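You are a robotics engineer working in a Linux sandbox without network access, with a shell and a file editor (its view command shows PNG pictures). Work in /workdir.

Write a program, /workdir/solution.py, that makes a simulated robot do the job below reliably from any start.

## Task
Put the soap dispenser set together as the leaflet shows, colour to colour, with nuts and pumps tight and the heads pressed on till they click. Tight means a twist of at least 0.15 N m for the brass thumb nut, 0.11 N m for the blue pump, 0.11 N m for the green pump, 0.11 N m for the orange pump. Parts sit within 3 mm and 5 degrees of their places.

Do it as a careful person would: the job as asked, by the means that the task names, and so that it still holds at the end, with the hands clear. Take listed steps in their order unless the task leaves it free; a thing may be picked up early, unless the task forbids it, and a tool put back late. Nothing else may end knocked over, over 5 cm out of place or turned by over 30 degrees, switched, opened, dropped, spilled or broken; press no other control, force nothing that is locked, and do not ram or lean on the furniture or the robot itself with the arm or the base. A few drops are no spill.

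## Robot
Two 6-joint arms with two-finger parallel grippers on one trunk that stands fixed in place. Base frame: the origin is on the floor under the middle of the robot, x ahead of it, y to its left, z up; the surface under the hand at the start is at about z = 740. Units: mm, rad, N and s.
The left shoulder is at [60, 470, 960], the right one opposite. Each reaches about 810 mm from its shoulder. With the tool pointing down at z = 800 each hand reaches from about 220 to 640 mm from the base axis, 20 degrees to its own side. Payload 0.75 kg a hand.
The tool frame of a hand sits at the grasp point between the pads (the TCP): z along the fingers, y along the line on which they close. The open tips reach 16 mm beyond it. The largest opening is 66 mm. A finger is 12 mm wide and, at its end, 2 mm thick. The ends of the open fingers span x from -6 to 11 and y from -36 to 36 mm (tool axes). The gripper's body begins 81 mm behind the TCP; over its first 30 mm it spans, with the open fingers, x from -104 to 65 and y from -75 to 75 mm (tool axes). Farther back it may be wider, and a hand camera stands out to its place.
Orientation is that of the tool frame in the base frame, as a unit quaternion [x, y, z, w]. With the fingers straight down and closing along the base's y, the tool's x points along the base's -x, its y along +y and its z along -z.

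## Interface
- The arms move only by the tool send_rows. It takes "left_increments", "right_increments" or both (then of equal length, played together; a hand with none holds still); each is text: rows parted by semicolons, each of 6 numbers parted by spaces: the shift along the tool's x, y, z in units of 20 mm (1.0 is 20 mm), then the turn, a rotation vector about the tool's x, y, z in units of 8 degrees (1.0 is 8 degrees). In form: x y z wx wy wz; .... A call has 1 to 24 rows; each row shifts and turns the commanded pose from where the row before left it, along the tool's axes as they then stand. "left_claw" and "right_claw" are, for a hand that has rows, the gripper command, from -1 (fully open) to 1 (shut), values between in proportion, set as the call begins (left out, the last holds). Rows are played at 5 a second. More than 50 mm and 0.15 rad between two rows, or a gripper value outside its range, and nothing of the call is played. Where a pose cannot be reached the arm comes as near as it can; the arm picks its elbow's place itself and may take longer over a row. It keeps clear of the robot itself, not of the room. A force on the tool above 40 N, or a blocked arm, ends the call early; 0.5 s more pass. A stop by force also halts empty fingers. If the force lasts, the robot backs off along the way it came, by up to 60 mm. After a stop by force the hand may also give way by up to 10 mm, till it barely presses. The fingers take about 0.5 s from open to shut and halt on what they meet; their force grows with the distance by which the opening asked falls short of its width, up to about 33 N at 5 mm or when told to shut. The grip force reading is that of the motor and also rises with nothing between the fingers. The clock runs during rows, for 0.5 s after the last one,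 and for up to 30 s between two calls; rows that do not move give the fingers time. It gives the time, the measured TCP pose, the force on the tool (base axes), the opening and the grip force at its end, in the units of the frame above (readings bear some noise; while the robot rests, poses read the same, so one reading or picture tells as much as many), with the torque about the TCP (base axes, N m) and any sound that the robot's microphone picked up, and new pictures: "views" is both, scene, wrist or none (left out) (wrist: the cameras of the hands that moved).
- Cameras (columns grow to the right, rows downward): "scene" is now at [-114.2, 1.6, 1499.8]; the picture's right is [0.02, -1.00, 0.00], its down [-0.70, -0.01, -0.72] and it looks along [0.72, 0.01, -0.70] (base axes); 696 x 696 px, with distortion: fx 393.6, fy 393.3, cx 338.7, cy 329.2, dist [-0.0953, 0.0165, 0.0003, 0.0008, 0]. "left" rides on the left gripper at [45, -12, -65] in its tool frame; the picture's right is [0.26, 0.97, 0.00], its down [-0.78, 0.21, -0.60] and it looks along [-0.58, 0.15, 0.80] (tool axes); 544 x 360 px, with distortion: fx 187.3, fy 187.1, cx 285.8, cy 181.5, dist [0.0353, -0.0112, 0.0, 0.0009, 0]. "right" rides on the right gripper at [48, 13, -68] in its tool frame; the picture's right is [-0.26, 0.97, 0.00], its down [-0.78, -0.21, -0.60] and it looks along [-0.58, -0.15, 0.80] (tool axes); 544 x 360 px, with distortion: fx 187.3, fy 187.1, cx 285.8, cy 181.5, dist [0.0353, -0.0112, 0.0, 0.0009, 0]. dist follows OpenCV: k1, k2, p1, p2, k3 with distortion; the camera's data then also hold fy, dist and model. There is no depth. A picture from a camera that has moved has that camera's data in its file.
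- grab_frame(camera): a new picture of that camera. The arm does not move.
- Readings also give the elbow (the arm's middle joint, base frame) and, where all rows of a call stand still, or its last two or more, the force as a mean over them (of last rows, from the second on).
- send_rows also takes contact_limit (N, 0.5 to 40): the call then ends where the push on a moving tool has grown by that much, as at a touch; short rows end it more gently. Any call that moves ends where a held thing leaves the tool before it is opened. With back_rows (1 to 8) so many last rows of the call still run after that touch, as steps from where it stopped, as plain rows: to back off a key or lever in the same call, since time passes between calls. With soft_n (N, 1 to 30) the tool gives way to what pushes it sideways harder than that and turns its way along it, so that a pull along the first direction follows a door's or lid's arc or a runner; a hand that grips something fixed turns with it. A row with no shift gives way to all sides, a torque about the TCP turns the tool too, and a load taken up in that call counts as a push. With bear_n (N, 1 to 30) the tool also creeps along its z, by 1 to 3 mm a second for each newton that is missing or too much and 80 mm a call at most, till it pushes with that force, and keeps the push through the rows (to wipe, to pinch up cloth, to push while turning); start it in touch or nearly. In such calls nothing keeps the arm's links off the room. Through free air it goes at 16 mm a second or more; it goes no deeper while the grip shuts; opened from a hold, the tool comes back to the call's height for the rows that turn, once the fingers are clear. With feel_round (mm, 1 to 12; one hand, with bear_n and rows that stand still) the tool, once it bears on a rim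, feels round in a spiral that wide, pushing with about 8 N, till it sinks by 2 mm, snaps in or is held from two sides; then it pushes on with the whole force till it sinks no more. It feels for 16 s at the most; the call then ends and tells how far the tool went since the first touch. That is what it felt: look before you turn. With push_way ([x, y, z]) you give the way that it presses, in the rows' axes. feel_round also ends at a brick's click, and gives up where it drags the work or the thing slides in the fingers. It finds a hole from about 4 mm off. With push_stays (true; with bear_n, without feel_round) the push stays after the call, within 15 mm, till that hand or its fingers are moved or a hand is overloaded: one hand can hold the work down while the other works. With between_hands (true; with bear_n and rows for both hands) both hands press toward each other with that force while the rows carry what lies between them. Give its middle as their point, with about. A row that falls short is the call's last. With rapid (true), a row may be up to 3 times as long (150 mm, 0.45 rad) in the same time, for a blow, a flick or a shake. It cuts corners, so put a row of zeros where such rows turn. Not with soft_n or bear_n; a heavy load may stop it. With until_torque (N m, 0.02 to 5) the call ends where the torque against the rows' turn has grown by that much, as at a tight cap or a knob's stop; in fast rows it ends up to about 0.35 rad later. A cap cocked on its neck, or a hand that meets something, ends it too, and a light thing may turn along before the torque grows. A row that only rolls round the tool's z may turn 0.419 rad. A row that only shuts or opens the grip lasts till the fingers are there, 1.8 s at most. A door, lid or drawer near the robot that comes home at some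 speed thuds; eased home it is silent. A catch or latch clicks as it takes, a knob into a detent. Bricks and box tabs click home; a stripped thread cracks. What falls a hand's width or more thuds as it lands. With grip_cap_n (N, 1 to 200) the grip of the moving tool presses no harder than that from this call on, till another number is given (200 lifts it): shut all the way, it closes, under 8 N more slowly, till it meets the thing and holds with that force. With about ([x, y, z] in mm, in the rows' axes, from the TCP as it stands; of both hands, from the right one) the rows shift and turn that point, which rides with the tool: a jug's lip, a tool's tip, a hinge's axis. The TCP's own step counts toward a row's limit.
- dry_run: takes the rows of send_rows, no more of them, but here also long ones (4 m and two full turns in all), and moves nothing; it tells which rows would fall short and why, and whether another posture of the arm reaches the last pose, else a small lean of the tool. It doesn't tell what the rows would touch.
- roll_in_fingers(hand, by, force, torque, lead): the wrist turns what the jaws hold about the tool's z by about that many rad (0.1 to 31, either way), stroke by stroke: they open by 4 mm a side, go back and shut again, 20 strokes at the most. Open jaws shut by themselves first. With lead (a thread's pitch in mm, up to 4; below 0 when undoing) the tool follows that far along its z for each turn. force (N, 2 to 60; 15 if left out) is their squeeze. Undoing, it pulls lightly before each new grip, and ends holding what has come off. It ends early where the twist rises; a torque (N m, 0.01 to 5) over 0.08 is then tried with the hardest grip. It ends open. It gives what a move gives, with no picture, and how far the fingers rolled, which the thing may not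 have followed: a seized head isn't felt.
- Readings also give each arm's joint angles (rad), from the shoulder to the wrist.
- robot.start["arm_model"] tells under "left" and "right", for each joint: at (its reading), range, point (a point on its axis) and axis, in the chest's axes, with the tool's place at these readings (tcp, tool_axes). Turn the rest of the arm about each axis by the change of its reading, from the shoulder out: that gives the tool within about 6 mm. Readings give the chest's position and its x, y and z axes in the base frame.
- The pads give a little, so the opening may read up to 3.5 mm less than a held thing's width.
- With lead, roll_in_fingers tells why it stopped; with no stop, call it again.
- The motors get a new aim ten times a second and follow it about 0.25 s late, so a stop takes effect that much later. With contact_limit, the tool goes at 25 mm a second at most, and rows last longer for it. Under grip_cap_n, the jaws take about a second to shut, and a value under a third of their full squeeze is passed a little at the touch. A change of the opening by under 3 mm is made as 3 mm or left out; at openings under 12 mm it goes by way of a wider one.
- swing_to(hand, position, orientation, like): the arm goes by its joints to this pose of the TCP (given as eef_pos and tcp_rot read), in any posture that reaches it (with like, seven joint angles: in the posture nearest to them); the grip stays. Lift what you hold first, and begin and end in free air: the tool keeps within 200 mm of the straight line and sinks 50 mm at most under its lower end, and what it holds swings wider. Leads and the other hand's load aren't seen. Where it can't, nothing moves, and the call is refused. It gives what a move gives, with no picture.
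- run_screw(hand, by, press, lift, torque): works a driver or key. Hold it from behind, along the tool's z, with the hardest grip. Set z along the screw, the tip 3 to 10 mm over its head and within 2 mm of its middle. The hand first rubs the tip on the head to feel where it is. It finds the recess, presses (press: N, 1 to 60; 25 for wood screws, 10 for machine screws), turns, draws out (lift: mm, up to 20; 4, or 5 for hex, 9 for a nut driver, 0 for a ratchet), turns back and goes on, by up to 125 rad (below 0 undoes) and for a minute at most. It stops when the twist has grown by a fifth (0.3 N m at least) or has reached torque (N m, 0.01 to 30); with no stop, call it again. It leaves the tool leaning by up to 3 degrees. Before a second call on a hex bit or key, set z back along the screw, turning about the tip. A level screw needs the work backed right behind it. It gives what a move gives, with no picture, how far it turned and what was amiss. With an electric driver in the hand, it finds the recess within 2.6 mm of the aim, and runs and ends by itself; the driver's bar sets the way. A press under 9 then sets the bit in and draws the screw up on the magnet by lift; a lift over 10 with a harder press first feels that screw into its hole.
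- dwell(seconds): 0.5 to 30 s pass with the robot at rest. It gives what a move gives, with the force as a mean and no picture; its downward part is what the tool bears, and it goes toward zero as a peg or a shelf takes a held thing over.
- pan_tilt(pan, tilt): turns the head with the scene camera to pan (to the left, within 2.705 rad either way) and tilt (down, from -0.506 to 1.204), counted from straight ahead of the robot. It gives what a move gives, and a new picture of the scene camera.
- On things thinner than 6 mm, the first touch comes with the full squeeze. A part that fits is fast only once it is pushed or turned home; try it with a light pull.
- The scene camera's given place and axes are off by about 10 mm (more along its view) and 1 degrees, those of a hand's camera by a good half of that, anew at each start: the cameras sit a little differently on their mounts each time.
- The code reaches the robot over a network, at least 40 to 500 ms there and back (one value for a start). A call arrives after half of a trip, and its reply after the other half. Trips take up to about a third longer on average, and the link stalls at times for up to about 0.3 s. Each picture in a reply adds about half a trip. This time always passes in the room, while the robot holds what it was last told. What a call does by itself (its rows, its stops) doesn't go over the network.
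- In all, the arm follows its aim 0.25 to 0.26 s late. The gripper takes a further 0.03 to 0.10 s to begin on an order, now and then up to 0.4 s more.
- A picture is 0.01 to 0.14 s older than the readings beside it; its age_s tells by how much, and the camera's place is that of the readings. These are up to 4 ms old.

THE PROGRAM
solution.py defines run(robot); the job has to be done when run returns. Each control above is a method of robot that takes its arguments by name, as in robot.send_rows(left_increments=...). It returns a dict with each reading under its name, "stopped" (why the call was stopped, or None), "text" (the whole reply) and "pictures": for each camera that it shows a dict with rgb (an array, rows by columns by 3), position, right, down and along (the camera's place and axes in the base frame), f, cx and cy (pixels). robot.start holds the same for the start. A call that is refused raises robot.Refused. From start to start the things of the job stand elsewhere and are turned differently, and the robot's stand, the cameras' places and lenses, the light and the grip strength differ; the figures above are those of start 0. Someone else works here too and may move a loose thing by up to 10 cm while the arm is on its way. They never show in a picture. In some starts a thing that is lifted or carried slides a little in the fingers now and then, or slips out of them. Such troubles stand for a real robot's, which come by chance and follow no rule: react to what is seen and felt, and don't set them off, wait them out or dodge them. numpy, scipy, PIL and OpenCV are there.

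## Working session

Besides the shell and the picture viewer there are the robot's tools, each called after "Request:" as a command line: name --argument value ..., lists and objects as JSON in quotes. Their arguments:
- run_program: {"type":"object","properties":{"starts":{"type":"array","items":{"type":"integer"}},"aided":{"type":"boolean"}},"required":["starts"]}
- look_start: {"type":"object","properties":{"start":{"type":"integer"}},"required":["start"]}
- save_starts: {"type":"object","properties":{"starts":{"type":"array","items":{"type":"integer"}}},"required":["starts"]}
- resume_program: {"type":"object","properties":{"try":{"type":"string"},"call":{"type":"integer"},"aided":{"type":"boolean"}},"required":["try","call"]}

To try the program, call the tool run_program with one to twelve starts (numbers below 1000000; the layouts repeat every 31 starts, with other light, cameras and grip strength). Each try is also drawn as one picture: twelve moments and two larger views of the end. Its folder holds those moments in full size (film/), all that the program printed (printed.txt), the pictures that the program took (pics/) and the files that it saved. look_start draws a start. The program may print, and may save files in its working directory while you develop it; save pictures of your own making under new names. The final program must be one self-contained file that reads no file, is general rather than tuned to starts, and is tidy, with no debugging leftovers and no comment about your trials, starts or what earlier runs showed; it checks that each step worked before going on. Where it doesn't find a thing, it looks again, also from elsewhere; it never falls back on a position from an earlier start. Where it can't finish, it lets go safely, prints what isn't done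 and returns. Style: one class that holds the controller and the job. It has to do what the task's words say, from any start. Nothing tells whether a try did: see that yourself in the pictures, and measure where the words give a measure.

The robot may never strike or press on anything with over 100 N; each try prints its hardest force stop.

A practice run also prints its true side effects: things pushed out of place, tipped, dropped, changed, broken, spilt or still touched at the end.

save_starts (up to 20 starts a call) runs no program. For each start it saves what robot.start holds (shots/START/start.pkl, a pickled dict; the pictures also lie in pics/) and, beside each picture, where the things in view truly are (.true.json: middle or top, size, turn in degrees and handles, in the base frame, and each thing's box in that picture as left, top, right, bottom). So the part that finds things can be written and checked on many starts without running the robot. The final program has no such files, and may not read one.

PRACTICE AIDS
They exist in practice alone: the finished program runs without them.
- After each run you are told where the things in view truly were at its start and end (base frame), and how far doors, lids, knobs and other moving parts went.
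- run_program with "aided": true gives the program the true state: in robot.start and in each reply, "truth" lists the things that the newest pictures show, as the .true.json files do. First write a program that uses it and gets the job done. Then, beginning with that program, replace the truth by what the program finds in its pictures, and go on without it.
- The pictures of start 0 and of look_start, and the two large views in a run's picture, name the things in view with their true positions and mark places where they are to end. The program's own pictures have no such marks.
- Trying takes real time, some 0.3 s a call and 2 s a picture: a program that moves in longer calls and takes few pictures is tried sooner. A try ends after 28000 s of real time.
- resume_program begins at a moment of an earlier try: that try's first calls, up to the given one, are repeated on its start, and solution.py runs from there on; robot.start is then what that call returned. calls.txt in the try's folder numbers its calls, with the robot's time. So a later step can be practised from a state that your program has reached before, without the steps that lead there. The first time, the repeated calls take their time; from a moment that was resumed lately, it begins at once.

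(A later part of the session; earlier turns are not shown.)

View /workdir/v/m.png

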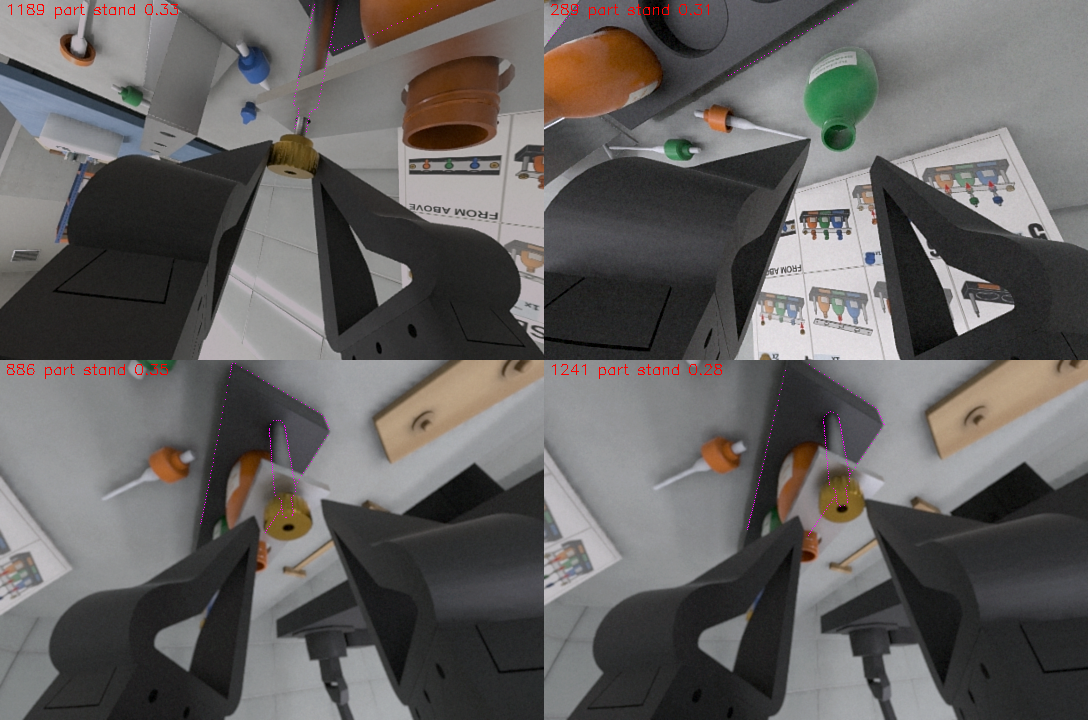

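```bash
cd /workdir && wc -l src/* && cat src/a_geom.py src/b_shapes.py
```

```text
   276 src/a_geom.py
   131 src/b_shapes.py
   292 src/c_vision.py
   137 src/c_wsearch.py
   378 src/d_plan.py
   223 src/e_motion.py
   198 src/f_survey.py
   299 src/g_handling.py
   174 src/h_job.py
  2108 total
"""Puts the soap dispenser set together with two arms.

The hands first calibrate their joints and cameras on the stand and survey the
table. Every part is then found again from close by, gripped, measured in the
fingers and fitted, in the leaflet's order: bottles, neck bar, nuts, pumps and
heads. Each step is checked by sight or touch before the next one begins.

Lengths are in mm, angles in rad unless a name says degrees. A pose is a 4 x 4
matrix in the base frame.
"""
from functools import lru_cache
from types import SimpleNamespace as Record

import cv2
import numpy as np
from scipy.ndimage import map_coordinates
from scipy.spatial import ConvexHull
from scipy.spatial.transform import Rotation

# ---------------------------------------------------------------- geometry

UP = np.array([0.0, 0.0, 1.0])


def rot_x(a):
    c, s = np.cos(a), np.sin(a)
    return np.array([[1, 0, 0], [0, c, -s], [0, s, c]])


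def rot_y(a):
    c, s = np.cos(a), np.sin(a)
    return np.array([[c, 0, s], [0, 1, 0], [-s, 0, c]])


def rot_z(a):
    c, s = np.cos(a), np.sin(a)
    return np.array([[c, -s, 0], [s, c, 0], [0, 0, 1]])


def pose(rotation=None, position=(0, 0, 0)):
    T = np.eye(4)
    if rotation is not None:
        T[:3, :3] = rotation
    T[:3, 3] = position
    return T


def inverse(T):
    return pose(T[:3, :3].T, -T[:3, :3].T @ T[:3, 3])


def apply(T, points):
    return np.asarray(points, float) @ T[:3, :3].T + T[:3, 3]


def shifted(T, by):
    return pose(T[:3, :3], T[:3, 3] + by)


def to_pose(v):
    """The pose of a shift and a rotation vector."""
    return pose(cv2.Rodrigues(np.array(v[3:6], float))[0], v[:3])


def to_vector(T):
    return np.r_[T[:3, 3], Rotation.from_matrix(T[:3, :3]).as_rotvec()]


def nudged(T, v):
    """T shifted and turned about its own origin, both in base axes."""
    return pose(to_pose(v)[:3, :3] @ T[:3, :3], T[:3, 3] + v[:3])


def turned_about(T, point, angle):
    """T turned about the vertical through a point."""
    return pose(rot_z(angle), point - rot_z(angle) @ point) @ T


def between(A, B, share):
    turn = to_vector(inverse(A) @ B)[3:] * share
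    return pose(A[:3, :3] @ to_pose(np.r_[0, 0, 0, turn])[:3, :3],
                A[:3, 3] + share * (B[:3, 3] - A[:3, 3]))


def straight(A, B, step):
    """Poses from A (left out) to B, about a step apart."""
    move = to_vector(inverse(A) @ B)
    count = int(max(np.linalg.norm(move[:3]), 200 * np.linalg.norm(move[3:])) / step) + 1
    return [between(A, B, k / count) for k in range(1, count + 1)]


def unit(v):
    return v / (np.linalg.norm(v, axis=-1, keepdims=True) + 1e-12)


def wrap(angle, period=2 * np.pi):
    return (angle + period / 2) % period - period / 2


def heading(T):
    return np.arctan2(T[1, 0], T[0, 0])


def lean(T):
    """Degrees between a pose's z axis and the vertical."""
    return np.degrees(np.arccos(np.clip(T[2, 2], -1, 1)))


def tool_axes(azimuth, tilt, roll=0.0):
    """A tool that points down, tilted toward an azimuth and rolled about its z."""
    return rot_z(azimuth) @ rot_y(np.pi - tilt) @ rot_z(roll)


# -------------------------------------------------------------- kinematics

HANDS = ("left", "right")
OTHER = {"left": "right", "right": "left"}
MIRROR = {"left": -1.0, "right": 1.0}
SHOULDER = {"left": np.array([60.0, 470, 960]), "right": np.array([60.0, -470, 960])}
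UPPER_ARM = np.array([60.0, 0, 300])
FOREARM, HAND_LENGTH = 300.0, 199.7
JOINT_LOW = np.array([-3.0, -1.7, 0.36, -2.95, -1.75, -2.97])
JOINT_HIGH = np.array([3.0, 1.17, 2.9, 2.95, 2.1, 2.97])


def links(hand, q):
    """Axes of the arm's links, with the elbow's and the wrist's place."""
    s = MIRROR[hand]
    waist = rot_z(s * q[0])
    upper = waist @ rot_y(q[1])
    fore = upper @ rot_y(q[2])
    rolled = fore @ rot_z(s * q[3])
    bent = rolled @ rot_y(q[4])
    elbow = SHOULDER[hand] + upper @ UPPER_ARM
    return (upper, fore, rolled, bent, bent @ rot_z(s * q[5])), elbow, elbow + FOREARM * fore[:, 2]


def forward(hand, q):
    axes, _, wrist = links(hand, q)
    return pose(axes[4], wrist + HAND_LENGTH * axes[4][:, 2])


def joint_lines(hand, q):
    """A point on each joint's axis, and its direction."""
    (upper, fore, rolled, bent, _), elbow, wrist = links(hand, q)
    s = MIRROR[hand]
    return (np.array([SHOULDER[hand], SHOULDER[hand], elbow, wrist, wrist, wrist]),
            np.array([s * UP, upper[:, 1], upper[:, 1], s * fore[:, 2], rolled[:, 1], s * bent[:, 2]]))


def jacobian(hand, q, point):
    places, axes = joint_lines(hand, q)
    return np.vstack([np.cross(axes, point - places).T, axes.T])


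def gravity_torque(hand, q):
    """N m that the arm's own weight puts on each joint."""
    (upper, fore, _, bent, tool), elbow, wrist = links(hand, q)
    places, axes = joint_lines(hand, q)
    torque = np.zeros(6)
    for joints, mass, centre in ((2, 0.79, SHOULDER[hand] + upper @ [21, 0, 206]),
                                 (3, 0.32, elbow + 106 * fore[:, 2]),
                                 (4, 0.41, elbow + 251 * fore[:, 2]),
                                 (5, 0.12, wrist + 47 * bent[:, 2]),
                                 (6, 0.60, wrist + tool @ [-22, 0, 120])):
        arm = centre - places[:joints]
        torque[:joints] += 0.00981 * mass * (axes[:joints, 1] * arm[:, 0] - axes[:joints, 0] * arm[:, 1])
    return torque


def postures(hand, poses):
    """Joint angles for many tool poses, shaped (pose, wrist flip, joint); NaN where out of reach."""
    s, upper = MIRROR[hand], np.linalg.norm(UPPER_ARM)
    R = poses[:, :3, :3]
    wrist = poses[:, :3, 3] - HAND_LENGTH * R[:, :, 2] - SHOULDER[hand]
    azimuth = np.arctan2(wrist[:, 1], wrist[:, 0])
    cosine = ((wrist ** 2).sum(1) - upper ** 2 - FOREARM ** 2) / (2 * upper * FOREARM)
    bend = np.arccos(np.clip(cosine, -1, 1))
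    pitch = (np.arctan2(np.hypot(wrist[:, 0], wrist[:, 1]), wrist[:, 2])
             - np.arctan2(FOREARM * np.sin(bend), upper + FOREARM * np.cos(bend)))
    kink = np.arctan2(UPPER_ARM[0], UPPER_ARM[2])
    ca, sa, cp, sp = np.cos(azimuth), np.sin(azimuth), np.cos(pitch + bend), np.sin(pitch + bend)
    M = np.array([[ca * cp, sa * cp, -sp], [-sa, ca, 0 * sa], [ca * sp, sa * sp, cp]]).transpose(2, 0, 1) @ R
    q = np.stack([np.stack([s * azimuth, pitch - kink, bend + kink,
                            s * np.arctan2(f * M[:, 1, 2], f * M[:, 0, 2]),
                            f * np.arccos(np.clip(M[:, 2, 2], -1, 1)),
                            s * np.arctan2(f * M[:, 2, 1], -f * M[:, 2, 0])], 1) for f in (1, -1)], 1)
    q[((q < JOINT_LOW) | (q > JOINT_HIGH)).any(2)] = np.nan
    return q


def joint_path(hand, poses, q):
    """Joint angles that follow poses from q on without a jump; None where the arm can't."""
    path = []
    for options in postures(hand, np.array(poses)):
        jumps = np.nan_to_num(np.abs(options - q).max(1), nan=9)
        if jumps.min() > 0.6:
            return None
        q = options[jumps.argmin()]
        path.append(q)
    return path


# ------------------------------------------------------------ convex pieces

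def convex(points, colour):
    """A convex piece: corners, face planes, and edges with the faces on either side."""
    points = np.asarray(points, float)
    hull = ConvexHull(points)
    face, k = np.nonzero(hull.neighbors > np.arange(len(hull.neighbors))[:, None])
    near, far = hull.equations[face], hull.equations[hull.neighbors[face, k]]
    sharp = (near[:, :3] * far[:, :3]).sum(1) < 0.99999
    corners = points[hull.vertices]
    centre = (corners.min(0) + corners.max(0)) / 2
    return Record(corners=corners, colour=colour, planes=np.unique(hull.equations.round(5), axis=0),
                  start=points[hull.simplices[face, (k + 1) % 3]][sharp],
                  end=points[hull.simplices[face, (k + 2) % 3]][sharp],
                  near=near[sharp], far=far[sharp], centre=centre, half=corners.max(0) - centre, round=False,
                  radius=np.linalg.norm(corners - centre, axis=1).max())


def box(x, y, z, colour):
    return convex([(a, b, c) for a in x for b in y for c in z], colour)


def ring(rx, ry, z, centre=(0, 0), sides=24):
    a = np.arange(sides) * 2 * np.pi / sides
    return np.c_[centre[0] + rx * np.cos(a), centre[1] + ry * np.sin(a), np.full(sides, float(z))]


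def lathe(profile, colour, centre=(0, 0), sides=24):
    """A piece about the z axis from rows of (z, radius) or (z, x radius, y radius)."""
    grow = 2 / (1 + np.cos(np.pi / sides))
    piece = convex(np.vstack([ring(grow * row[1], grow * row[-1], row[0], centre, sides)
                              for row in profile]), colour)
    piece.round = True
    return piece


def along_edges(start, end, spacing):
    """Points along line segments, with the number of the segment that each lies on."""
    length = np.linalg.norm(end - start, axis=1)
    reach = np.r_[0, np.cumsum(length)]
    at = np.arange(spacing / 2, reach[-1], spacing)
    index = np.searchsorted(reach, at) - 1
    share = (at - reach[index]) / length[index]
    return start[index] + share[:, None] * (end - start)[index], index


def distance_to(piece, points):
    """About how far points lie outside a piece; a round one counts as the cylinder that holds it."""
    off = np.abs(points - piece.centre)
    if piece.round:
        squeeze = piece.half[0] / piece.half[1]
        beyond = np.stack([np.hypot(off[:, 0], off[:, 1] * squeeze) - piece.half[0], off[:, 2] - piece.half[2]])
    else:
        beyond = (off - piece.half).T
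    distance = np.sqrt((np.maximum(beyond, 0) ** 2).sum(0)) + np.minimum(beyond.max(0), 0)
    if not piece.round and np.abs(piece.planes[:, :3]).max(1).min() < 0.999:
        distance = np.maximum(distance, (points @ piece.planes[:, :3].T + piece.planes[:, 3]).max(1))
    return distance


def pierces(piece, eye, points, limit=1.0, margin=0.0):
    """Which rays from the eye to the points meet the piece before that share of their length."""
    rays = points - eye
    hit = np.zeros(len(points), bool)
    near = np.linalg.norm(np.cross(unit(rays), piece.centre - eye), axis=1) < piece.radius + abs(margin)
    if near.any():
        slope = rays[near] @ piece.planes[:, :3].T + 1e-12
        t = (margin - piece.planes[:, :3] @ eye - piece.planes[:, 3]) / slope
        enter, leave = np.where(slope < 0, t, 0).max(1), np.where(slope > 0, t, np.inf).min(1)
        hit[near] = (enter < leave) & (enter < limit)
    return hit


# ------------------------------------------------------ the set and the hand

TABLE = 740.0
COLOURS = ("blue", "green", "orange")
WELLS = {"blue": 85.0, "green": 0.0, "orange": -85.0}
POSTS = (143.0, -143.0)
WELL_FLOOR, POST_TOP, STUD_TOP = 10.0, 107.0, 125.5
NECK_TOP = WELL_FLOOR + 120


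def shape(kind, colour, pieces, holes=(), blank=None):
    corners = np.vstack([piece.corners for piece in pieces])
    coloured = [piece for piece in pieces if piece.colour == colour]
    middle = np.average([piece.centre for piece in coloured], 0, [piece.half.prod() for piece in coloured])
    return Record(kind=kind, colour=colour, pieces=pieces, holes=holes, blank=blank, corners=corners,
                  low=corners.min(0), high=corners.max(0), coloured=coloured, middle=middle)


def bottle_shape(colour):
    return shape("bottle", colour, [
        lathe([(0, 23, 33.7), (5, 23.3, 34.6), (56, 23.3, 34.6), (64, 22.6, 32), (72, 21.2, 28.4)], colour, sides=32),
        lathe([(72, 21.2, 28.4), (79, 19.1, 24.3), (86, 16.4, 19.3)], colour, sides=32),
        lathe([(86, 16.4, 19.3), (96, 11.2, 11.2)], colour, sides=32),
        lathe([(96, 11), (120, 11)], colour)], blank=box((-25, 25), (-22, 22), (12, 52), None))


def pump_shape(colour):
    return shape("pump", colour, [
        lathe([(0, 15), (18, 15)], colour), lathe([(18, 7.5), (26, 7.5)], colour, sides=16),
        lathe([(26, 4), (38, 4)], "white", sides=16), lathe([(-30, 2), (-18.6, 6), (0, 6)], "white", sides=16),
        lathe([(-98, 2), (-30, 2)], "white", sides=12)])


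def head_shape(colour):
    spout = [(x, side * half, z) for x, half in ((8, 7.3), (35.5, 3)) for side in (1, -1) for z in (15, 21.5)]
    return shape("head", colour, [lathe([(13, 13), (21.3, 13), (23, 11.2)], colour),
                                  lathe([(0, 8), (13, 8)], colour, sides=16), convex(spout, colour)])


BOTTLES = {colour: bottle_shape(colour) for colour in COLOURS}
PUMPS = {colour: pump_shape(colour) for colour in COLOURS}
HEADS = {colour: head_shape(colour) for colour in COLOURS}
NUT = shape("nut", "brass", [lathe([(6, 12), (17, 12)], "brass"), lathe([(0, 7.6), (6, 7.6)], "brass", sides=16)],
            [(0, 0, 17, 2.9), (0, 0, 0, 2.9)])
STAND = shape("stand", "dark", [box((-42.5, 42.5), (-160, 160), (0, 30), "dark")]
              + [lathe([(30, 6.5), (POST_TOP, 6.5)], "metal", (0, y), 16) for y in POSTS]
              + [lathe([(POST_TOP, 3), (STUD_TOP, 3)], "metal", (0, y), 12) for y in POSTS])
BAR = shape("bar", "metal", [box((-21, 21), (-158, 158), (0, 6), "metal")],
            [(0, y, 6, 13) for y in WELLS.values()] + [(0, y, 6, 3.5) for y in POSTS])
REST = shape("rest", "wood", [box((-30, 30), (y - 6, y + 6), (0, 16), "wood") for y in (110, -110)]
             + [box((-6, 6), (-104, 104), (0, 4), "wood")])
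PEG_BOARD = shape("peg board", "wood", [box((-30, 30), (-100, 100), (0, 12), "wood")]
                  + [lathe([(12, 7), (24, 3)], None, (0, y), 8) for y in (-65, 0, 65)])
HOLDER = shape("holder", "metal", [box((-20, 20), (-105, 105), (105, 108), "metal"),
                                   box((-40, 40), (-105, 105), (0, 4), "metal")]
               + [box((-20, 20), (y - 2, y + 2), (4, 105), "metal") for y in (103, -103)],
               [(0, y, 108, 7) for y in (-70, 0, 70)])
LEAFLET = shape("leaflet", "white", [convex([(x + dx, y, z) for x, z in ((0, 0), (134, 265)) for dx in (0, 2)
                                             for y in (-210, 210)], "white")])

SHAPES = {"stand": STAND, "neck bar": BAR, "peg board": PEG_BOARD, "pump holder": HOLDER,
          **{f"{colour} bottle": BOTTLES[colour] for colour in COLOURS}, "left nut": NUT, "right nut": NUT,
          **{f"{colour} pump": PUMPS[colour] for colour in COLOURS},
          **{f"{colour} head": HEADS[colour] for colour in COLOURS}}
SEATS = {"neck bar": (0, POST_TOP), "left nut": (POSTS[0], 119.5), "right nut": (POSTS[1], 119.5),
         **{f"{colour} {kind}": (WELLS[colour], z) for colour in COLOURS
            for kind, z in (("bottle", WELL_FLOOR), ("pump", 120.0), ("head", 147.5))}}
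RESTING = {"bar": [pose()],
           "bottle": [pose(), pose(rot_y(np.pi / 2), (0, 0, 23.3))],
           "nut": [pose(), pose(rot_x(np.pi), (0, 0, 17)), pose(rot_y(np.pi / 2), (0, 0, 12))],
           "pump": [pose(rot_y(1.54), (0, 0, 14.8)), pose(rot_y(1.33), (0, 0, 14.6))],
           "head": [pose(), pose(rot_x(np.pi), (0, 0, 23)), pose(rot_y(0.5), (0, 0, 3.9))]
           + [pose(rot_y(0.29) @ rot_x(side * np.pi / 2), (0, 0, 13)) for side in (1, -1)]}

PAD = np.array([3.0, 0.0, 10.0])
OPEN = 66.0
MOUNTS = {"left": to_pose([47.8, -12.2, -67.4, -0.544, -0.419, 1.263]),
          "right": to_pose([47.8, 12.7, -68.7, -0.448, -0.583, 1.760])}


def finger_ends(gap):
    """The tapering ends of the fingers, as the hand's camera sees them."""
    corners = [(x, y, z) for z, xs, ys in ((16.85, (-2.2, 7.6), (0.2, 1.45)), (-30, (-17.1, 17.9), (3.8, 20.6)))
               for x in xs for y in ys]
    return shape("fingers", "dark", [convex([(x, side * (gap / 2 + y), z) for x, y, z in corners], "dark")
                                     for side in (1, -1)])


def finger_roots(gap):
    return [box(x, (side * (gap / 2 + 1), side * (gap / 2 + 30)), z, None) for side in (1, -1)
            for x, z in (((10, 37), (-60, -33)), ((-30, 23), (-60, -29)))]


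def filled(x, y, z, radius):
    """Balls (x, y, z, radius) that fill a box."""
    axes = [np.linspace(low + radius, high - radius, max(2, int(np.ceil((high - low) / (1.4 * radius)))))
            if high - low > 2 * radius else [(low + high) / 2] for low, high in (x, y, z)]
    return [(a, b, c, 1.15 * radius) for a in axes[0] for b in axes[1] for c in axes[2]]


@lru_cache(maxsize=None)
def hand_balls(gap):
    """The gripper as balls in the tool frame."""
    balls = (filled((-38, 32), (-78, 78), (-101, -72), 14.5) + filled((44, 68), (-26, 26), (-94, -68), 12)
             + filled((-118, -40), (-26, 26), (-141, -90), 18) + filled((-42, 42), (-36, 36), (-150, -100), 24)
             + [(0, 0, -175, 36), (0, 0, -205, 36)])
    finger = filled((-28, 32), (4, 32), (-72, -34), 14)
    for z in (15.2, 12, 8.5, 4.5, 0, -5, -11, -18, -26):
        share = (16.5 - z) / 46.5
        radius = max(1.4, 0.8 + 8.5 * share)
        low, high = -2.4 - 15 * share + radius, 7.8 + 11 * share - radius
        finger += [(x, 3.6 * share + radius, z, radius) for x in np.linspace(low, high, 3)]
    return np.array(balls + [(x, side * (gap / 2 + y), z, r) for side in (1, -1) for x, y, z, r in finger])


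def part_balls(model):
    """A part as balls in its own frame."""
    balls = []
    for piece in model.pieces:
        radius = max(piece.half.min(), 3.0)
        apart = max(radius, piece.half.max() / 11)
        spans = [np.linspace(-1, 1, int(np.ceil(2 * (half - radius) / apart)) + 1) * (half - radius)
                 if half > radius + 0.5 else [0.0] for half in piece.half]
        grid = np.array([(x, y, z) for x in spans[0] for y in spans[1] for z in spans[2]])
        if piece.round and len(spans[0]) > 1:
            size = np.abs(grid[:, :2]).max(0)
            grid[:, :2] /= np.maximum(np.linalg.norm(grid[:, :2] / size, axis=1), 1)[:, None]
        balls += [(*(piece.centre + point), radius) for point in grid]
    return np.array(balls)
```

```bash
cd /workdir && cat src/c_vision.py src/c_wsearch.py
```

```text
# ----------------------------------------------------------------- pictures

CHROMA = {"blue": (-0.75, -0.25, 1.0), "green": (-0.7, 1.0, -0.3), "orange": (1.0, -0.6, -0.4),
          "brass": (0.4, 0.6, -1.0), "wood": (1.0, 0.0, -1.0), "white": (0.33, 0.33, 0.33),
          "metal": (0.33, 0.33, 0.33), "dark": (-0.33, -0.33, -0.33)}
HUES = {"blue": (200, 240, 0.45), "green": (105, 165, 0.33), "orange": (8, 29, 0.62),
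        "brass": (36, 56, 0.55), "wood": (22, 42, 0.25)}
WORKSPACE = ((480, 30), (290, 660))


def new_view(picture, T, near=True):
    """A picture with its lens and pose; colours are scaled so that the table is grey 128."""
    rgb = picture["rgb"].astype(np.float32)
    pixels = rgb[::3, ::3].reshape(-1, 3)
    light = pixels.mean(1)
    pixels = pixels[light > 0.7 * np.percentile(light, 85)]
    return Record(rgb=rgb * (128 / np.median(pixels, 0)), T=T, lens=np.array(picture["dist"], float),
                  K=np.array([[picture["f"], 0, picture["cx"]], [0, picture["fy"], picture["cy"]], [0, 0, 1]]),
                  hidden=np.zeros(rgb.shape[:2], np.uint8), layers={}, near=near)


def camera_pose(view, offset, mount):
    return forward(view.hand, view.joints + offset) @ mount


def layer(view, colour):
    """A picture that is high inside things of a colour."""
    if colour not in view.layers:
        view.layers[colour] = view.rgb @ np.array(CHROMA[colour], np.float32)
    return view.layers[colour]


def colour_mask(view, colour):
    if ("mask", colour) not in view.layers:
        if "hsv" not in view.layers:
            view.layers["hsv"] = cv2.cvtColor(cv2.GaussianBlur(view.rgb, (0, 0), 0.6), cv2.COLOR_RGB2HSV)
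        hue, saturation, value = cv2.split(view.layers["hsv"])
        low, high, vivid = HUES[colour]
        view.layers["mask", colour] = ((hue > low) & (hue < high) & (saturation > vivid)
                                       & (saturation * value > 20)).astype(np.uint8)
    return view.layers["mask", colour]


def project(view, points, T=None):
    """Pixels of points that are given in the frame T (the base frame if left out)."""
    seen = apply(inverse(view.T) if T is None else inverse(view.T) @ T, points)
    return to_pixels(view, seen)


def to_pixels(view, seen):
    depth = np.maximum(seen[..., 2], 1e-2)
    x, y = seen[..., 0] / depth, seen[..., 1] / depth
    k1, k2, p1, p2 = view.lens[:4]
    r = np.minimum(x * x + y * y, 3.6)
    gain = 1 + k1 * r + k2 * r * r + p1 * 2 * np.clip(y, -2, 2) + p2 * 2 * np.clip(x, -2, 2)
    return np.stack([view.K[0, 0] * (x * gain + p2 * r) + view.K[0, 2],
                     view.K[1, 1] * (y * gain + p1 * r) + view.K[1, 2]], -1).clip(-9000, 9000)


def on_level(view, pixel, height):
    """Where the ray through a pixel meets a level plane; None if it looks above it."""
    x, y = cv2.undistortPoints(np.array([[pixel]], float), view.K, view.lens)[0, 0]
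    ray = view.T[:3, :3] @ [x, y, 1]
    scale = (height - view.T[2, 3]) / ray[2]
    return view.T[:3, 3] + scale * ray if scale > 0 else None


def sample(image, pixels, order=1):
    return map_coordinates(image, [pixels[..., 1], pixels[..., 0]], order=order, mode="nearest")


def in_sight(view, pixels, border=3):
    height, width = view.hidden.shape
    return ((pixels > border).all(-1) & (pixels < [width - 1 - border, height - 1 - border]).all(-1)
            & (sample(view.hidden, pixels, 0) == 0))


def paint(image, view, pieces, T, value=1, origin=(0, 0)):
    """Fills the outlines of pieces into an image whose corner lies at a pixel of the view."""
    relative = inverse(view.T) @ T
    for piece in pieces:
        points = piece.corners
        if piece.radius > 25:
            points = np.vstack([points, along_edges(piece.start, piece.end, 4.0)[0]])
        seen = apply(relative, points)
        seen = seen[seen[:, 2] > 3]
        if len(seen) > 2:
            outline = cv2.convexHull(((to_pixels(view, seen) - origin) * 16).astype(np.int32))
            cv2.fillConvexPoly(image, outline, value, shift=4)
    return image


def unobstructed(view, points, blockers, margin=1.0):
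    """Which points of the base frame the camera sees past these things."""
    free = np.ones(len(points), bool)
    for thing in blockers:
        back = inverse(thing.T)
        eye, local = apply(back, view.T[:3, 3]), apply(back, points)
        for piece in thing.shape.pieces:
            free &= ~pierces(piece, eye, local, 0.995, margin)
    return free


def outline(view, shape, T, blockers=(), spacing=2.5):
    """The visible outline of a shape: points in its frame, their outward normals in the picture, colours."""
    eye = apply(inverse(T), view.T[:3, 3])
    found = []
    for piece in shape.pieces:
        rim = (piece.near[:, :3] @ eye + piece.near[:, 3] > 0) != (piece.far[:, :3] @ eye + piece.far[:, 3] > 0)
        if piece.colour is None or not rim.any():
            continue
        step = spacing * max(np.linalg.norm(piece.centre - eye), 60) / view.K[0, 0]
        points, edge = along_edges(piece.start[rim], piece.end[rim], step)
        across = unit(np.cross((piece.end - piece.start)[rim][edge], points - eye))
        across *= np.sign((across * (points - piece.centre)).sum(1))[:, None]
        keep = distance_to(shape.blank, points) > 0 if shape.blank else np.ones(len(points), bool)
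        for other in shape.pieces:
            if other is not piece:
                alike = other.colour == piece.colour
                keep &= ~pierces(other, eye, points, *((9.0, -0.05) if alike else (0.998, 0.3)))
        found.append((points[keep], (piece.end - piece.start)[rim][edge][keep], across[keep],
                      np.full(keep.sum(), piece.colour, object)))
    for x, y, z, radius in shape.holes:
        if unit(eye - (x, y, z))[2] * (1 if z else -1) < 0.2:
            continue
        across = ring(1, 1, 0, sides=int(8 + 1.5 * radius))
        found.append(((x, y, z) + radius * across, np.cross(UP, across), across, np.full(len(across), "metal", object)))
    points, tangents, across, colours = (np.concatenate(part) for part in zip(*found))
    pixels = project(view, points, T)
    normals = unit((project(view, points + 0.2 * unit(tangents), T) - pixels) @ [[0, 1], [-1, 0]])
    normals *= np.sign((normals * (project(view, points + 0.2 * across, T) - pixels)).sum(1))[:, None]
    keep = in_sight(view, pixels) & (apply(inverse(view.T) @ T, points)[:, 2] > 10)
    keep[keep] = unobstructed(view, apply(T, points[keep]), blockers)
    return points[keep], pixels[keep], normals[keep], colours[keep]


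def match_edges(view, shape, T, reach, blockers=()):
    """Pairs the outline with the nearest fitting edges of the picture, up to reach pixels away."""
    points, pixels, normals, colours = outline(view, shape, T, blockers)
    steps = np.arange(-reach - 1.5, reach + 1.6, 0.5)
    lines = pixels[:, None] + steps[:, None] * normals[:, None]
    sideways = (normals @ [[0, 1], [-1, 0]])[:, None]
    fall = np.zeros((len(points), len(steps) - 4))
    for colour in set(colours):
        mine = colours == colour
        profile = sum(sample(layer(view, colour), lines[mine] + k * sideways[mine]) for k in (-0.8, 0, 0.8)) / 3
        drop = profile[:, :-4] - profile[:, 4:]
        if colour == "dark":
            drop *= profile[:, :-4] > -75
        fall[mine] = np.abs(drop) if colour == "metal" else drop
    steps = steps[2:-2]
    peak = (fall[:, 1:-1] >= fall[:, :-2]) & (fall[:, 1:-1] > fall[:, 2:])
    best = 1 + np.argmax(peak * fall[:, 1:-1] * (1 - 0.6 * (steps[1:-1] / (reach + 0.5)) ** 2), 1)
    row = np.arange(len(best))
    before, top, after = fall[row, best - 1], fall[row, best], fall[row, best + 1]
    offset = steps[best] + 0.25 * np.clip((before - after) / (before - 2 * top + after - 1e-9), -1, 1)
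    edges = pixels + offset[:, None] * normals
    weight = np.clip((top - 5) / 15, 0, 1) * peak[row, best - 1] * in_sight(view, edges)
    return Record(view=view, points=points, normals=normals, edges=edges, weight=weight,
                  offset=offset, colours=colours)


def edge_gaps(match, relative, swell=0.0):
    """Weighted pixel gaps between matched edges and the outline at a pose in the camera's frame."""
    pixels = to_pixels(match.view, apply(relative, match.points))
    return match.weight * (((pixels - match.edges) * match.normals).sum(1) + swell)


def robust_fit(gaps, guess, mean, spread, tolerance, rounds=3):
    """Gauss-Newton on pixel gaps with a prior; outliers count less. Gives values and their spread."""
    x = np.array(guess, float)
    for _ in range(rounds):
        r = gaps(x)
        J = np.stack([(gaps(x + 1e-3 * step) - r) / 1e-3 for step in np.diag(spread)], 1)
        w = 1.5 / (1 + (r / tolerance) ** 2) ** 2 / max(tolerance, 0.8) ** 2
        normal = J.T @ (J * w[:, None]) + np.eye(len(x))
        x -= spread * np.linalg.solve(normal, J.T @ (w * r) + (x - mean) / spread)
    return x, spread * np.sqrt(np.diag(np.linalg.inv(normal)))


def fit_shape(views, shape, place, spread, reaches=(6, 4, 3, 2), blockers=(), swell=(0.0, 0.8)):
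    """Fits the pose place(x) of a shape to pictures; x is near zero, within about its spread.

    Blur and shading move all edges in or out a little. That swell, given as mean and spread in pixels,
    is fitted too, so that it isn't taken for a change of distance.
    """
    spread = np.r_[spread, swell[1]]
    x = mean = np.r_[np.zeros(len(spread) - 1), swell[0]]
    for reach in reaches:
        matches = [match_edges(view, shape, place(x[:-1]), reach, blockers) for view in views]
        backs = [inverse(view.T) for view in views]

        def gaps(values):
            T = place(values[:-1])
            return np.concatenate([edge_gaps(m, back @ T, values[-1]) for m, back in zip(matches, backs)])

        x, doubt = robust_fit(gaps, x, mean, spread, 0.35 * reach + 0.3)
    hits = np.concatenate([m.weight * (np.abs(m.offset - np.clip(x[-1], -0.7, 0.7)) < 1.2) for m in matches])
    return Record(T=place(x[:-1]), x=x[:-1], swell=x[-1], doubt=doubt, share=hits.sum() / (len(hits) + 10))


def match_fingers(views, mount):
    """The open fingers' edges in a blend of views, in which all that lies behind them is blurred away."""
    blend = Record(**vars(views[0]))
    blend.rgb = np.sort([view.rgb for view in views], 0)[2 * len(views) // 3]
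    blend.hidden, blend.layers, blend.T = np.zeros_like(blend.hidden), {}, mount
    paint(blend.hidden, blend, [box((-17, 18), (side * 34, side * 58), (-32, -15), None) for side in (1, -1)], np.eye(4))
    fit = fit_shape([blend], finger_ends(OPEN), lambda x: pose(None, x), (5, 5, 5), (24, 12, 6, 3, 2))
    return match_edges(blend, finger_ends(OPEN), fit.T, 2)


def level_grid(centre, reach, height, cell):
    """Points of a level plane around a centre, as rows along x and columns along y."""
    xs, ys = (middle + np.arange(-half, half + 1, cell) for middle, half in zip(centre, reach))
    return np.stack(np.broadcast_arrays(xs[:, None], ys, height), -1)


def from_above(view, image, grid):
    """An image of a view as it lies on a level grid, and how well the camera sees each point."""
    seen = apply(inverse(view.T), grid)
    pixels = to_pixels(view, seen).astype(np.float32)
    free = cv2.remap(1 - view.hidden, pixels, None, cv2.INTER_NEAREST) * (seen[..., 2] > 20)
    sharpness = np.clip(2.5 - np.linalg.norm(seen, axis=-1) / view.K[0, 0] / 2.0, 0, 1) if view.near else 1.0
    return cv2.remap(image, pixels, None, cv2.INTER_LINEAR), cv2.erode(free, None) * np.float32(sharpness)


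def peaks(score, count, apart):
    """Rows and columns of the highest places of a map."""
    score = score.copy()
    for _ in range(count):
        row, column = np.unravel_index(score.argmax(), score.shape)
        yield row, column
        score[max(row - apart, 0):row + apart + 1, max(column - apart, 0):column + apart + 1] = -np.inf


def plate_guesses(views, shape, height, centre, reach, count=4, cell=4.0):
    """Likely poses of a long flat thing, from the edges that the views show at the levels of its plates."""
    plates = [piece for piece in shape.pieces if piece.half[0] > 15 and piece.half[1] > 50]
    maps = []
    for plate in plates:
        grid = level_grid(centre, np.add(reach, 170), height + plate.centre[2] + plate.half[2], cell)
        total, seen = 0, 0.7
        for view in views:
            image, weight = from_above(view, cv2.GaussianBlur(layer(view, "white"), (0, 0), 0.8), grid)
            slope = (cv2.Sobel(image, -1, 0, 1) + 1j * cv2.Sobel(image, -1, 1, 0)) / 8
            total, seen = total + weight * slope ** 2 / (np.abs(slope) ** 2 + 9), seen + weight
        maps.append(total / seen)
    headings = np.radians(np.arange(-90, 90, 2.5))
    u, v = np.mgrid[-168:169:cell, -168:169:cell]
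    scores = np.zeros((len(headings),) + grid.shape[:2], np.float32)
    for score, angle in zip(scores, headings):
        x, y = np.abs(u * np.cos(angle) + v * np.sin(angle)), np.abs(v * np.cos(angle) - u * np.sin(angle))
        for plate, edges in zip(plates, maps):
            sides = np.exp(-((x - plate.half[0]) / cell) ** 2) * (y < plate.half[1])
            ends = np.exp(-((y - plate.half[1]) / cell) ** 2) * (x < plate.half[0])
            score += cv2.filter2D((edges * np.exp(-2j * angle)).real.astype(np.float32), -1,
                                  (sides - 2 * ends).astype(np.float32), borderType=cv2.BORDER_CONSTANT)
    best = np.where((np.abs(grid[..., :2] - centre) <= reach).all(-1), scores.max(0), -1e6)
    return [pose(rot_z(headings[scores[:, i, j].argmax()]), (*grid[i, j, :2], height))
            for i, j in peaks(best, count, 3)]


def best_views(views, point, count):
    """The nearest views that show a point."""
    showing = [view for view in views if apply(inverse(view.T), point)[2] > 10
               and in_sight(view, project(view, point[None]), 8)[0]]
    return sorted(showing, key=lambda view: np.linalg.norm(view.T[:3, 3] - point))[:count]


def fit_level(views, shape, T, spread=(8, 8, 0.3, 0.06), **options):
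    """Fits the place and heading of a thing that stands level."""
    return fit_shape(views, shape, lambda x: nudged(T, np.r_[x[:3], 0, 0, x[3]]), spread, **options)


def find_plate(views, shape, height, centre, reach, blockers=()):
    fits = []
    for T in plate_guesses(views, shape, height, centre, reach):
        chosen = best_views(views, apply(T, shape.pieces[0].centre), 6) or views[:1]
        fits.append(fit_level(chosen, shape, T, blockers=blockers))
    return max(fits, key=lambda fit: fit.share)


def find_leaflet(views, stand):
    """The leaflet leans behind the stand; where it isn't seen, that space is kept clear all the same."""
    usual = stand @ pose(None, (170, 0, 0))
    views = sorted(views, key=lambda view: -len(outline(view, LEAFLET, usual)[0]))[:8:2]
    reaches = (12, 7, 4, 2) if views[0].near else (6, 4, 2)
    best = max((fit_level(views, LEAFLET, stand @ pose(None, (x, y, 0)), (20, 20, 0.3, 0.1), reaches=reaches)
                for x in range(115, 270, 25) for y in range(-140, 141, 28)), key=lambda fit: fit.share)
    return best.T if best.share > 0.4 else usual


def ground(things, point):
    """The height of the table, or of a low plate on it, under a point."""
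    tops = [TABLE]
    for thing in things:
        local = apply(inverse(thing.T), point)
        tops += [thing.T[2, 3] + piece.centre[2] + piece.half[2] for piece in thing.shape.pieces
                 if piece.half[:2].min() > 15 and piece.centre[2] < 20 and thing.shape.kind not in RESTING
                 and (np.abs(local - piece.centre)[:2] < piece.half[:2]).all() and piece.half[2] < 20]
    return max(tops)


def unexplained(view, colour, things):
    """The pixels of a colour that no known thing accounts for, and the pixels that can't tell."""
    known, screened = np.zeros_like(view.hidden), np.zeros_like(view.hidden)
    for thing in things:
        if thing.shape.colour == colour or thing.shape.kind == "stand":
            paint(known, view, thing.shape.coloured, thing.T)
        elif thing.shape.high[2] > 100 and thing.shape is not LEAFLET:
            paint(screened, view, [piece for piece in thing.shape.pieces if piece.centre[2] > 20], thing.T)
    known = cv2.dilate(known, np.ones((5, 5), np.uint8)) | view.hidden
    mask = colour_mask(view, colour) & (1 - known)
    return mask, known | (screened & (1 - mask))


def colour_spots(views, masks, height, centre, reach, count):
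    """Places on a level plane that show a colour in most of the views."""
    grid = level_grid(centre, reach, height, 3.0)
    total, seen = 0, 0.6
    for view, (mask, known) in zip(views, masks):
        image, weight = from_above(view, np.dstack([mask, 1 - known]).astype(np.float32), grid)
        total, seen = total + weight * image[..., 0], seen + weight * image[..., 1]
    score = cv2.GaussianBlur(total / seen, (0, 0), 2.0)
    return [grid[i, j] for i, j in peaks(score, count, 8) if score[i, j] > max(0.06, 0.2 * score.max())]


def overlap(view, mask, known, shape, T):
    """How well a pose's coloured outline covers the pixels near it, and the shift that would centre it on them."""
    middle = apply(T, shape.middle)
    scale = view.K[0, 0] / apply(inverse(view.T), middle)[2]
    pixel, half = project(view, middle), int(scale * (shape.coloured[0].radius + 22)) + 3
    corner = np.maximum(pixel.astype(int) - half, 0)
    window = np.s_[corner[1]:int(pixel[1]) + half, corner[0]:int(pixel[0]) + half]
    seen, free = mask[window], 1 - known[window]
    drawn = paint(np.zeros_like(seen), view, shape.coloured, T, origin=corner)
    if not seen.any() or not (drawn & free).any():
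        return 0.0, np.zeros(3)
    shift = np.mean(np.nonzero(seen), 1) - np.mean(np.nonzero(drawn & free), 1)
    shift = np.clip(shift, -7 * scale, 7 * scale)
    drawn = np.roll(drawn, shift.round().astype(int), (0, 1)) & free
    moved = on_level(view, pixel + shift[::-1], middle[2])
    return (drawn & seen).sum() / (drawn | seen).sum(), np.zeros(3) if moved is None else moved - middle


def tube_contrast(views, poses):
    """For each pose of a pump, how much brighter the views are along its tube than beside it."""
    line = np.array([(0, y, z) for y in (0, 6, -6) for z in range(-95, -20, 5)])
    points = np.array([apply(T, line) for T in poses])
    ridges = []
    for view in views:
        pixels = project(view, points)
        tube, left, right = np.split(sample(layer(view, "white"), pixels), 3, 1)
        ridges.append(np.clip((tube - np.maximum(left, right)) / 20, 0, 1) * in_sight(view, pixels[:, :tube.shape[1]]))
    return np.mean(ridges, (0, 2))


def fit_part(views, shape, T, spread=None, **options):
    """Fits the whole pose of a part, turning it about its middle; without a spread it rests on something."""
    spread = spread or ((4, 4, 3, 0.06, 0.06, 0.2) if shape.kind == "pump" else (4, 4, 0.8, 0.008, 0.008, 0.2))
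    middle = pose(None, shape.middle)
    return fit_shape(views, shape, lambda x: nudged(T @ middle, x) @ inverse(middle), spread, **options)


def fit_grip(view, shape, tool, grip, swell, blockers):
    """Fits a held part near the grip that it had; the fit says if it has turned or slid since."""
    def fit_from(guess, loose):
        start = inverse(pose(None, PAD)) @ grip
        fit = fit_shape([view], shape, lambda x: tool @ pose(None, PAD) @ to_pose(x + guess) @ start,
                        loose * np.array([1, 1, 1, 0.02, 0.03, 0.02]), (8, 5, 3, 2), blockers, swell)
        fit.slid = loose > 1
        return fit

    fits = [fit_from(np.zeros(6), 1)]
    if np.linalg.norm(fits[0].x[:3]) > 2.5 or np.linalg.norm(fits[0].x[3:]) > 0.07:
        fits = [fit_from(np.zeros(6), 4)]
    if fits[0].share < 0.55:
        fits += [fit_from(size * way, 4) for way in np.diag([5, 0, 5, 0.2, 0.2, 0.2]) if way.any() for size in (1, -1, 2, -2)]
    return max(fits, key=lambda fit: fit.share + 0.1 * (fit is fits[0]))


def part_guesses(views, masks, shape, rest, spot, floor):
    """The headings that best explain the colour at a spot, for a part that rests in a given way."""
    upright = abs(rest[2, 2]) > 0.99
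    span = {"nut": 1, "bottle": 180}.get(shape.kind, 360) if upright else 360
    poses = [pose(rot_z(turn)) @ rest for turn in np.radians(np.arange(0, span, 4 if shape.kind == "pump" else 20))]
    poses = [shifted(T, np.r_[(spot - apply(T, shape.middle))[:2], floor]) for T in poses]
    bonus = tube_contrast(views, poses) if shape.kind == "pump" else np.zeros(len(poses))
    guesses = []
    for k in np.argsort(-bonus)[:18]:
        covers, shifts = zip(*(overlap(view, *mask, shape, poses[k]) for view, mask in zip(views, masks)))
        guesses.append((np.mean(covers) + bonus[k], shifted(poses[k], np.average(shifts, 0, np.add(covers, 0.01)))))
    guesses.sort(key=lambda guess: -guess[0])
    rivals = [guess for guess in guesses if np.linalg.norm(to_vector(inverse(guess[1]) @ guesses[0][1])[3:]) > 0.5]
    return [T for score, T in guesses[:1] + rivals[:1] if score > max(0.15, guesses[0][0] - 0.1)]


def views_of_spot(views, masks, spot, things, count=5):
    """The nearest views that show colour at a spot, with their masks; those with a clear sight come first."""
    around = spot + ring(4, 4, 0, sides=6)
    ranks = {}
    for k, view in enumerate(views):
        pixels = project(view, around)
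        if (spot - view.T[:3, 3]) @ view.T[:3, 2] > 10 and (in_sight(view, pixels) * sample(masks[k][0], pixels, 0)).any():
            wide = spot + ring(18, 18, 0, sides=6)
            clear = (in_sight(view, project(view, wide)) & unobstructed(view, wide, things)).mean()
            ranks[k] = np.linalg.norm(view.T[:3, 3] - spot) * (2 - clear)
    chosen = [k for k in sorted(ranks, key=ranks.get)[:count] if ranks[k] < 2.5 * min(ranks.values())]
    return [views[k] for k in chosen], [masks[k] for k in chosen]


def find_part(views, shape, things, centre, reach):
    """The best fit of a part that is none of the known things, scored from 0 to 1; None if no colour shows."""
    masks = [unexplained(view, shape.colour, things) for view in views]
    heights = (TABLE + 70, TABLE + 25) if shape.kind == "bottle" else (TABLE + 15,)
    fits = []
    for spot in [spot for height in heights for spot in colour_spots(views, masks, height, centre, reach, 4)]:
        near, near_masks = views_of_spot(views, masks, spot, things)
        for way, rest in enumerate(RESTING[shape.kind] if near else ()):
            for T in part_guesses(near, near_masks, shape, rest, spot, ground(things, spot)):
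                fit = fit_part(near, shape, T, reaches=(5, 3, 2), blockers=things)
                if shape.kind == "bottle" and fit.share > 0.25:
                    fit = max(fit, fit_part(near, shape, fit.T, reaches=(14, 10, 7, 5, 3, 2), blockers=things),
                              key=lambda fit: fit.share)
                fit.cover = np.mean([overlap(view, *mask, shape, fit.T)[0] for view, mask in zip(near, near_masks)])
                fit.score = fit.share * np.sqrt(fit.cover) * (0.85 if way else 1.0)
                fits.append(fit)
    return max(fits, key=lambda fit: fit.score, default=None)
```

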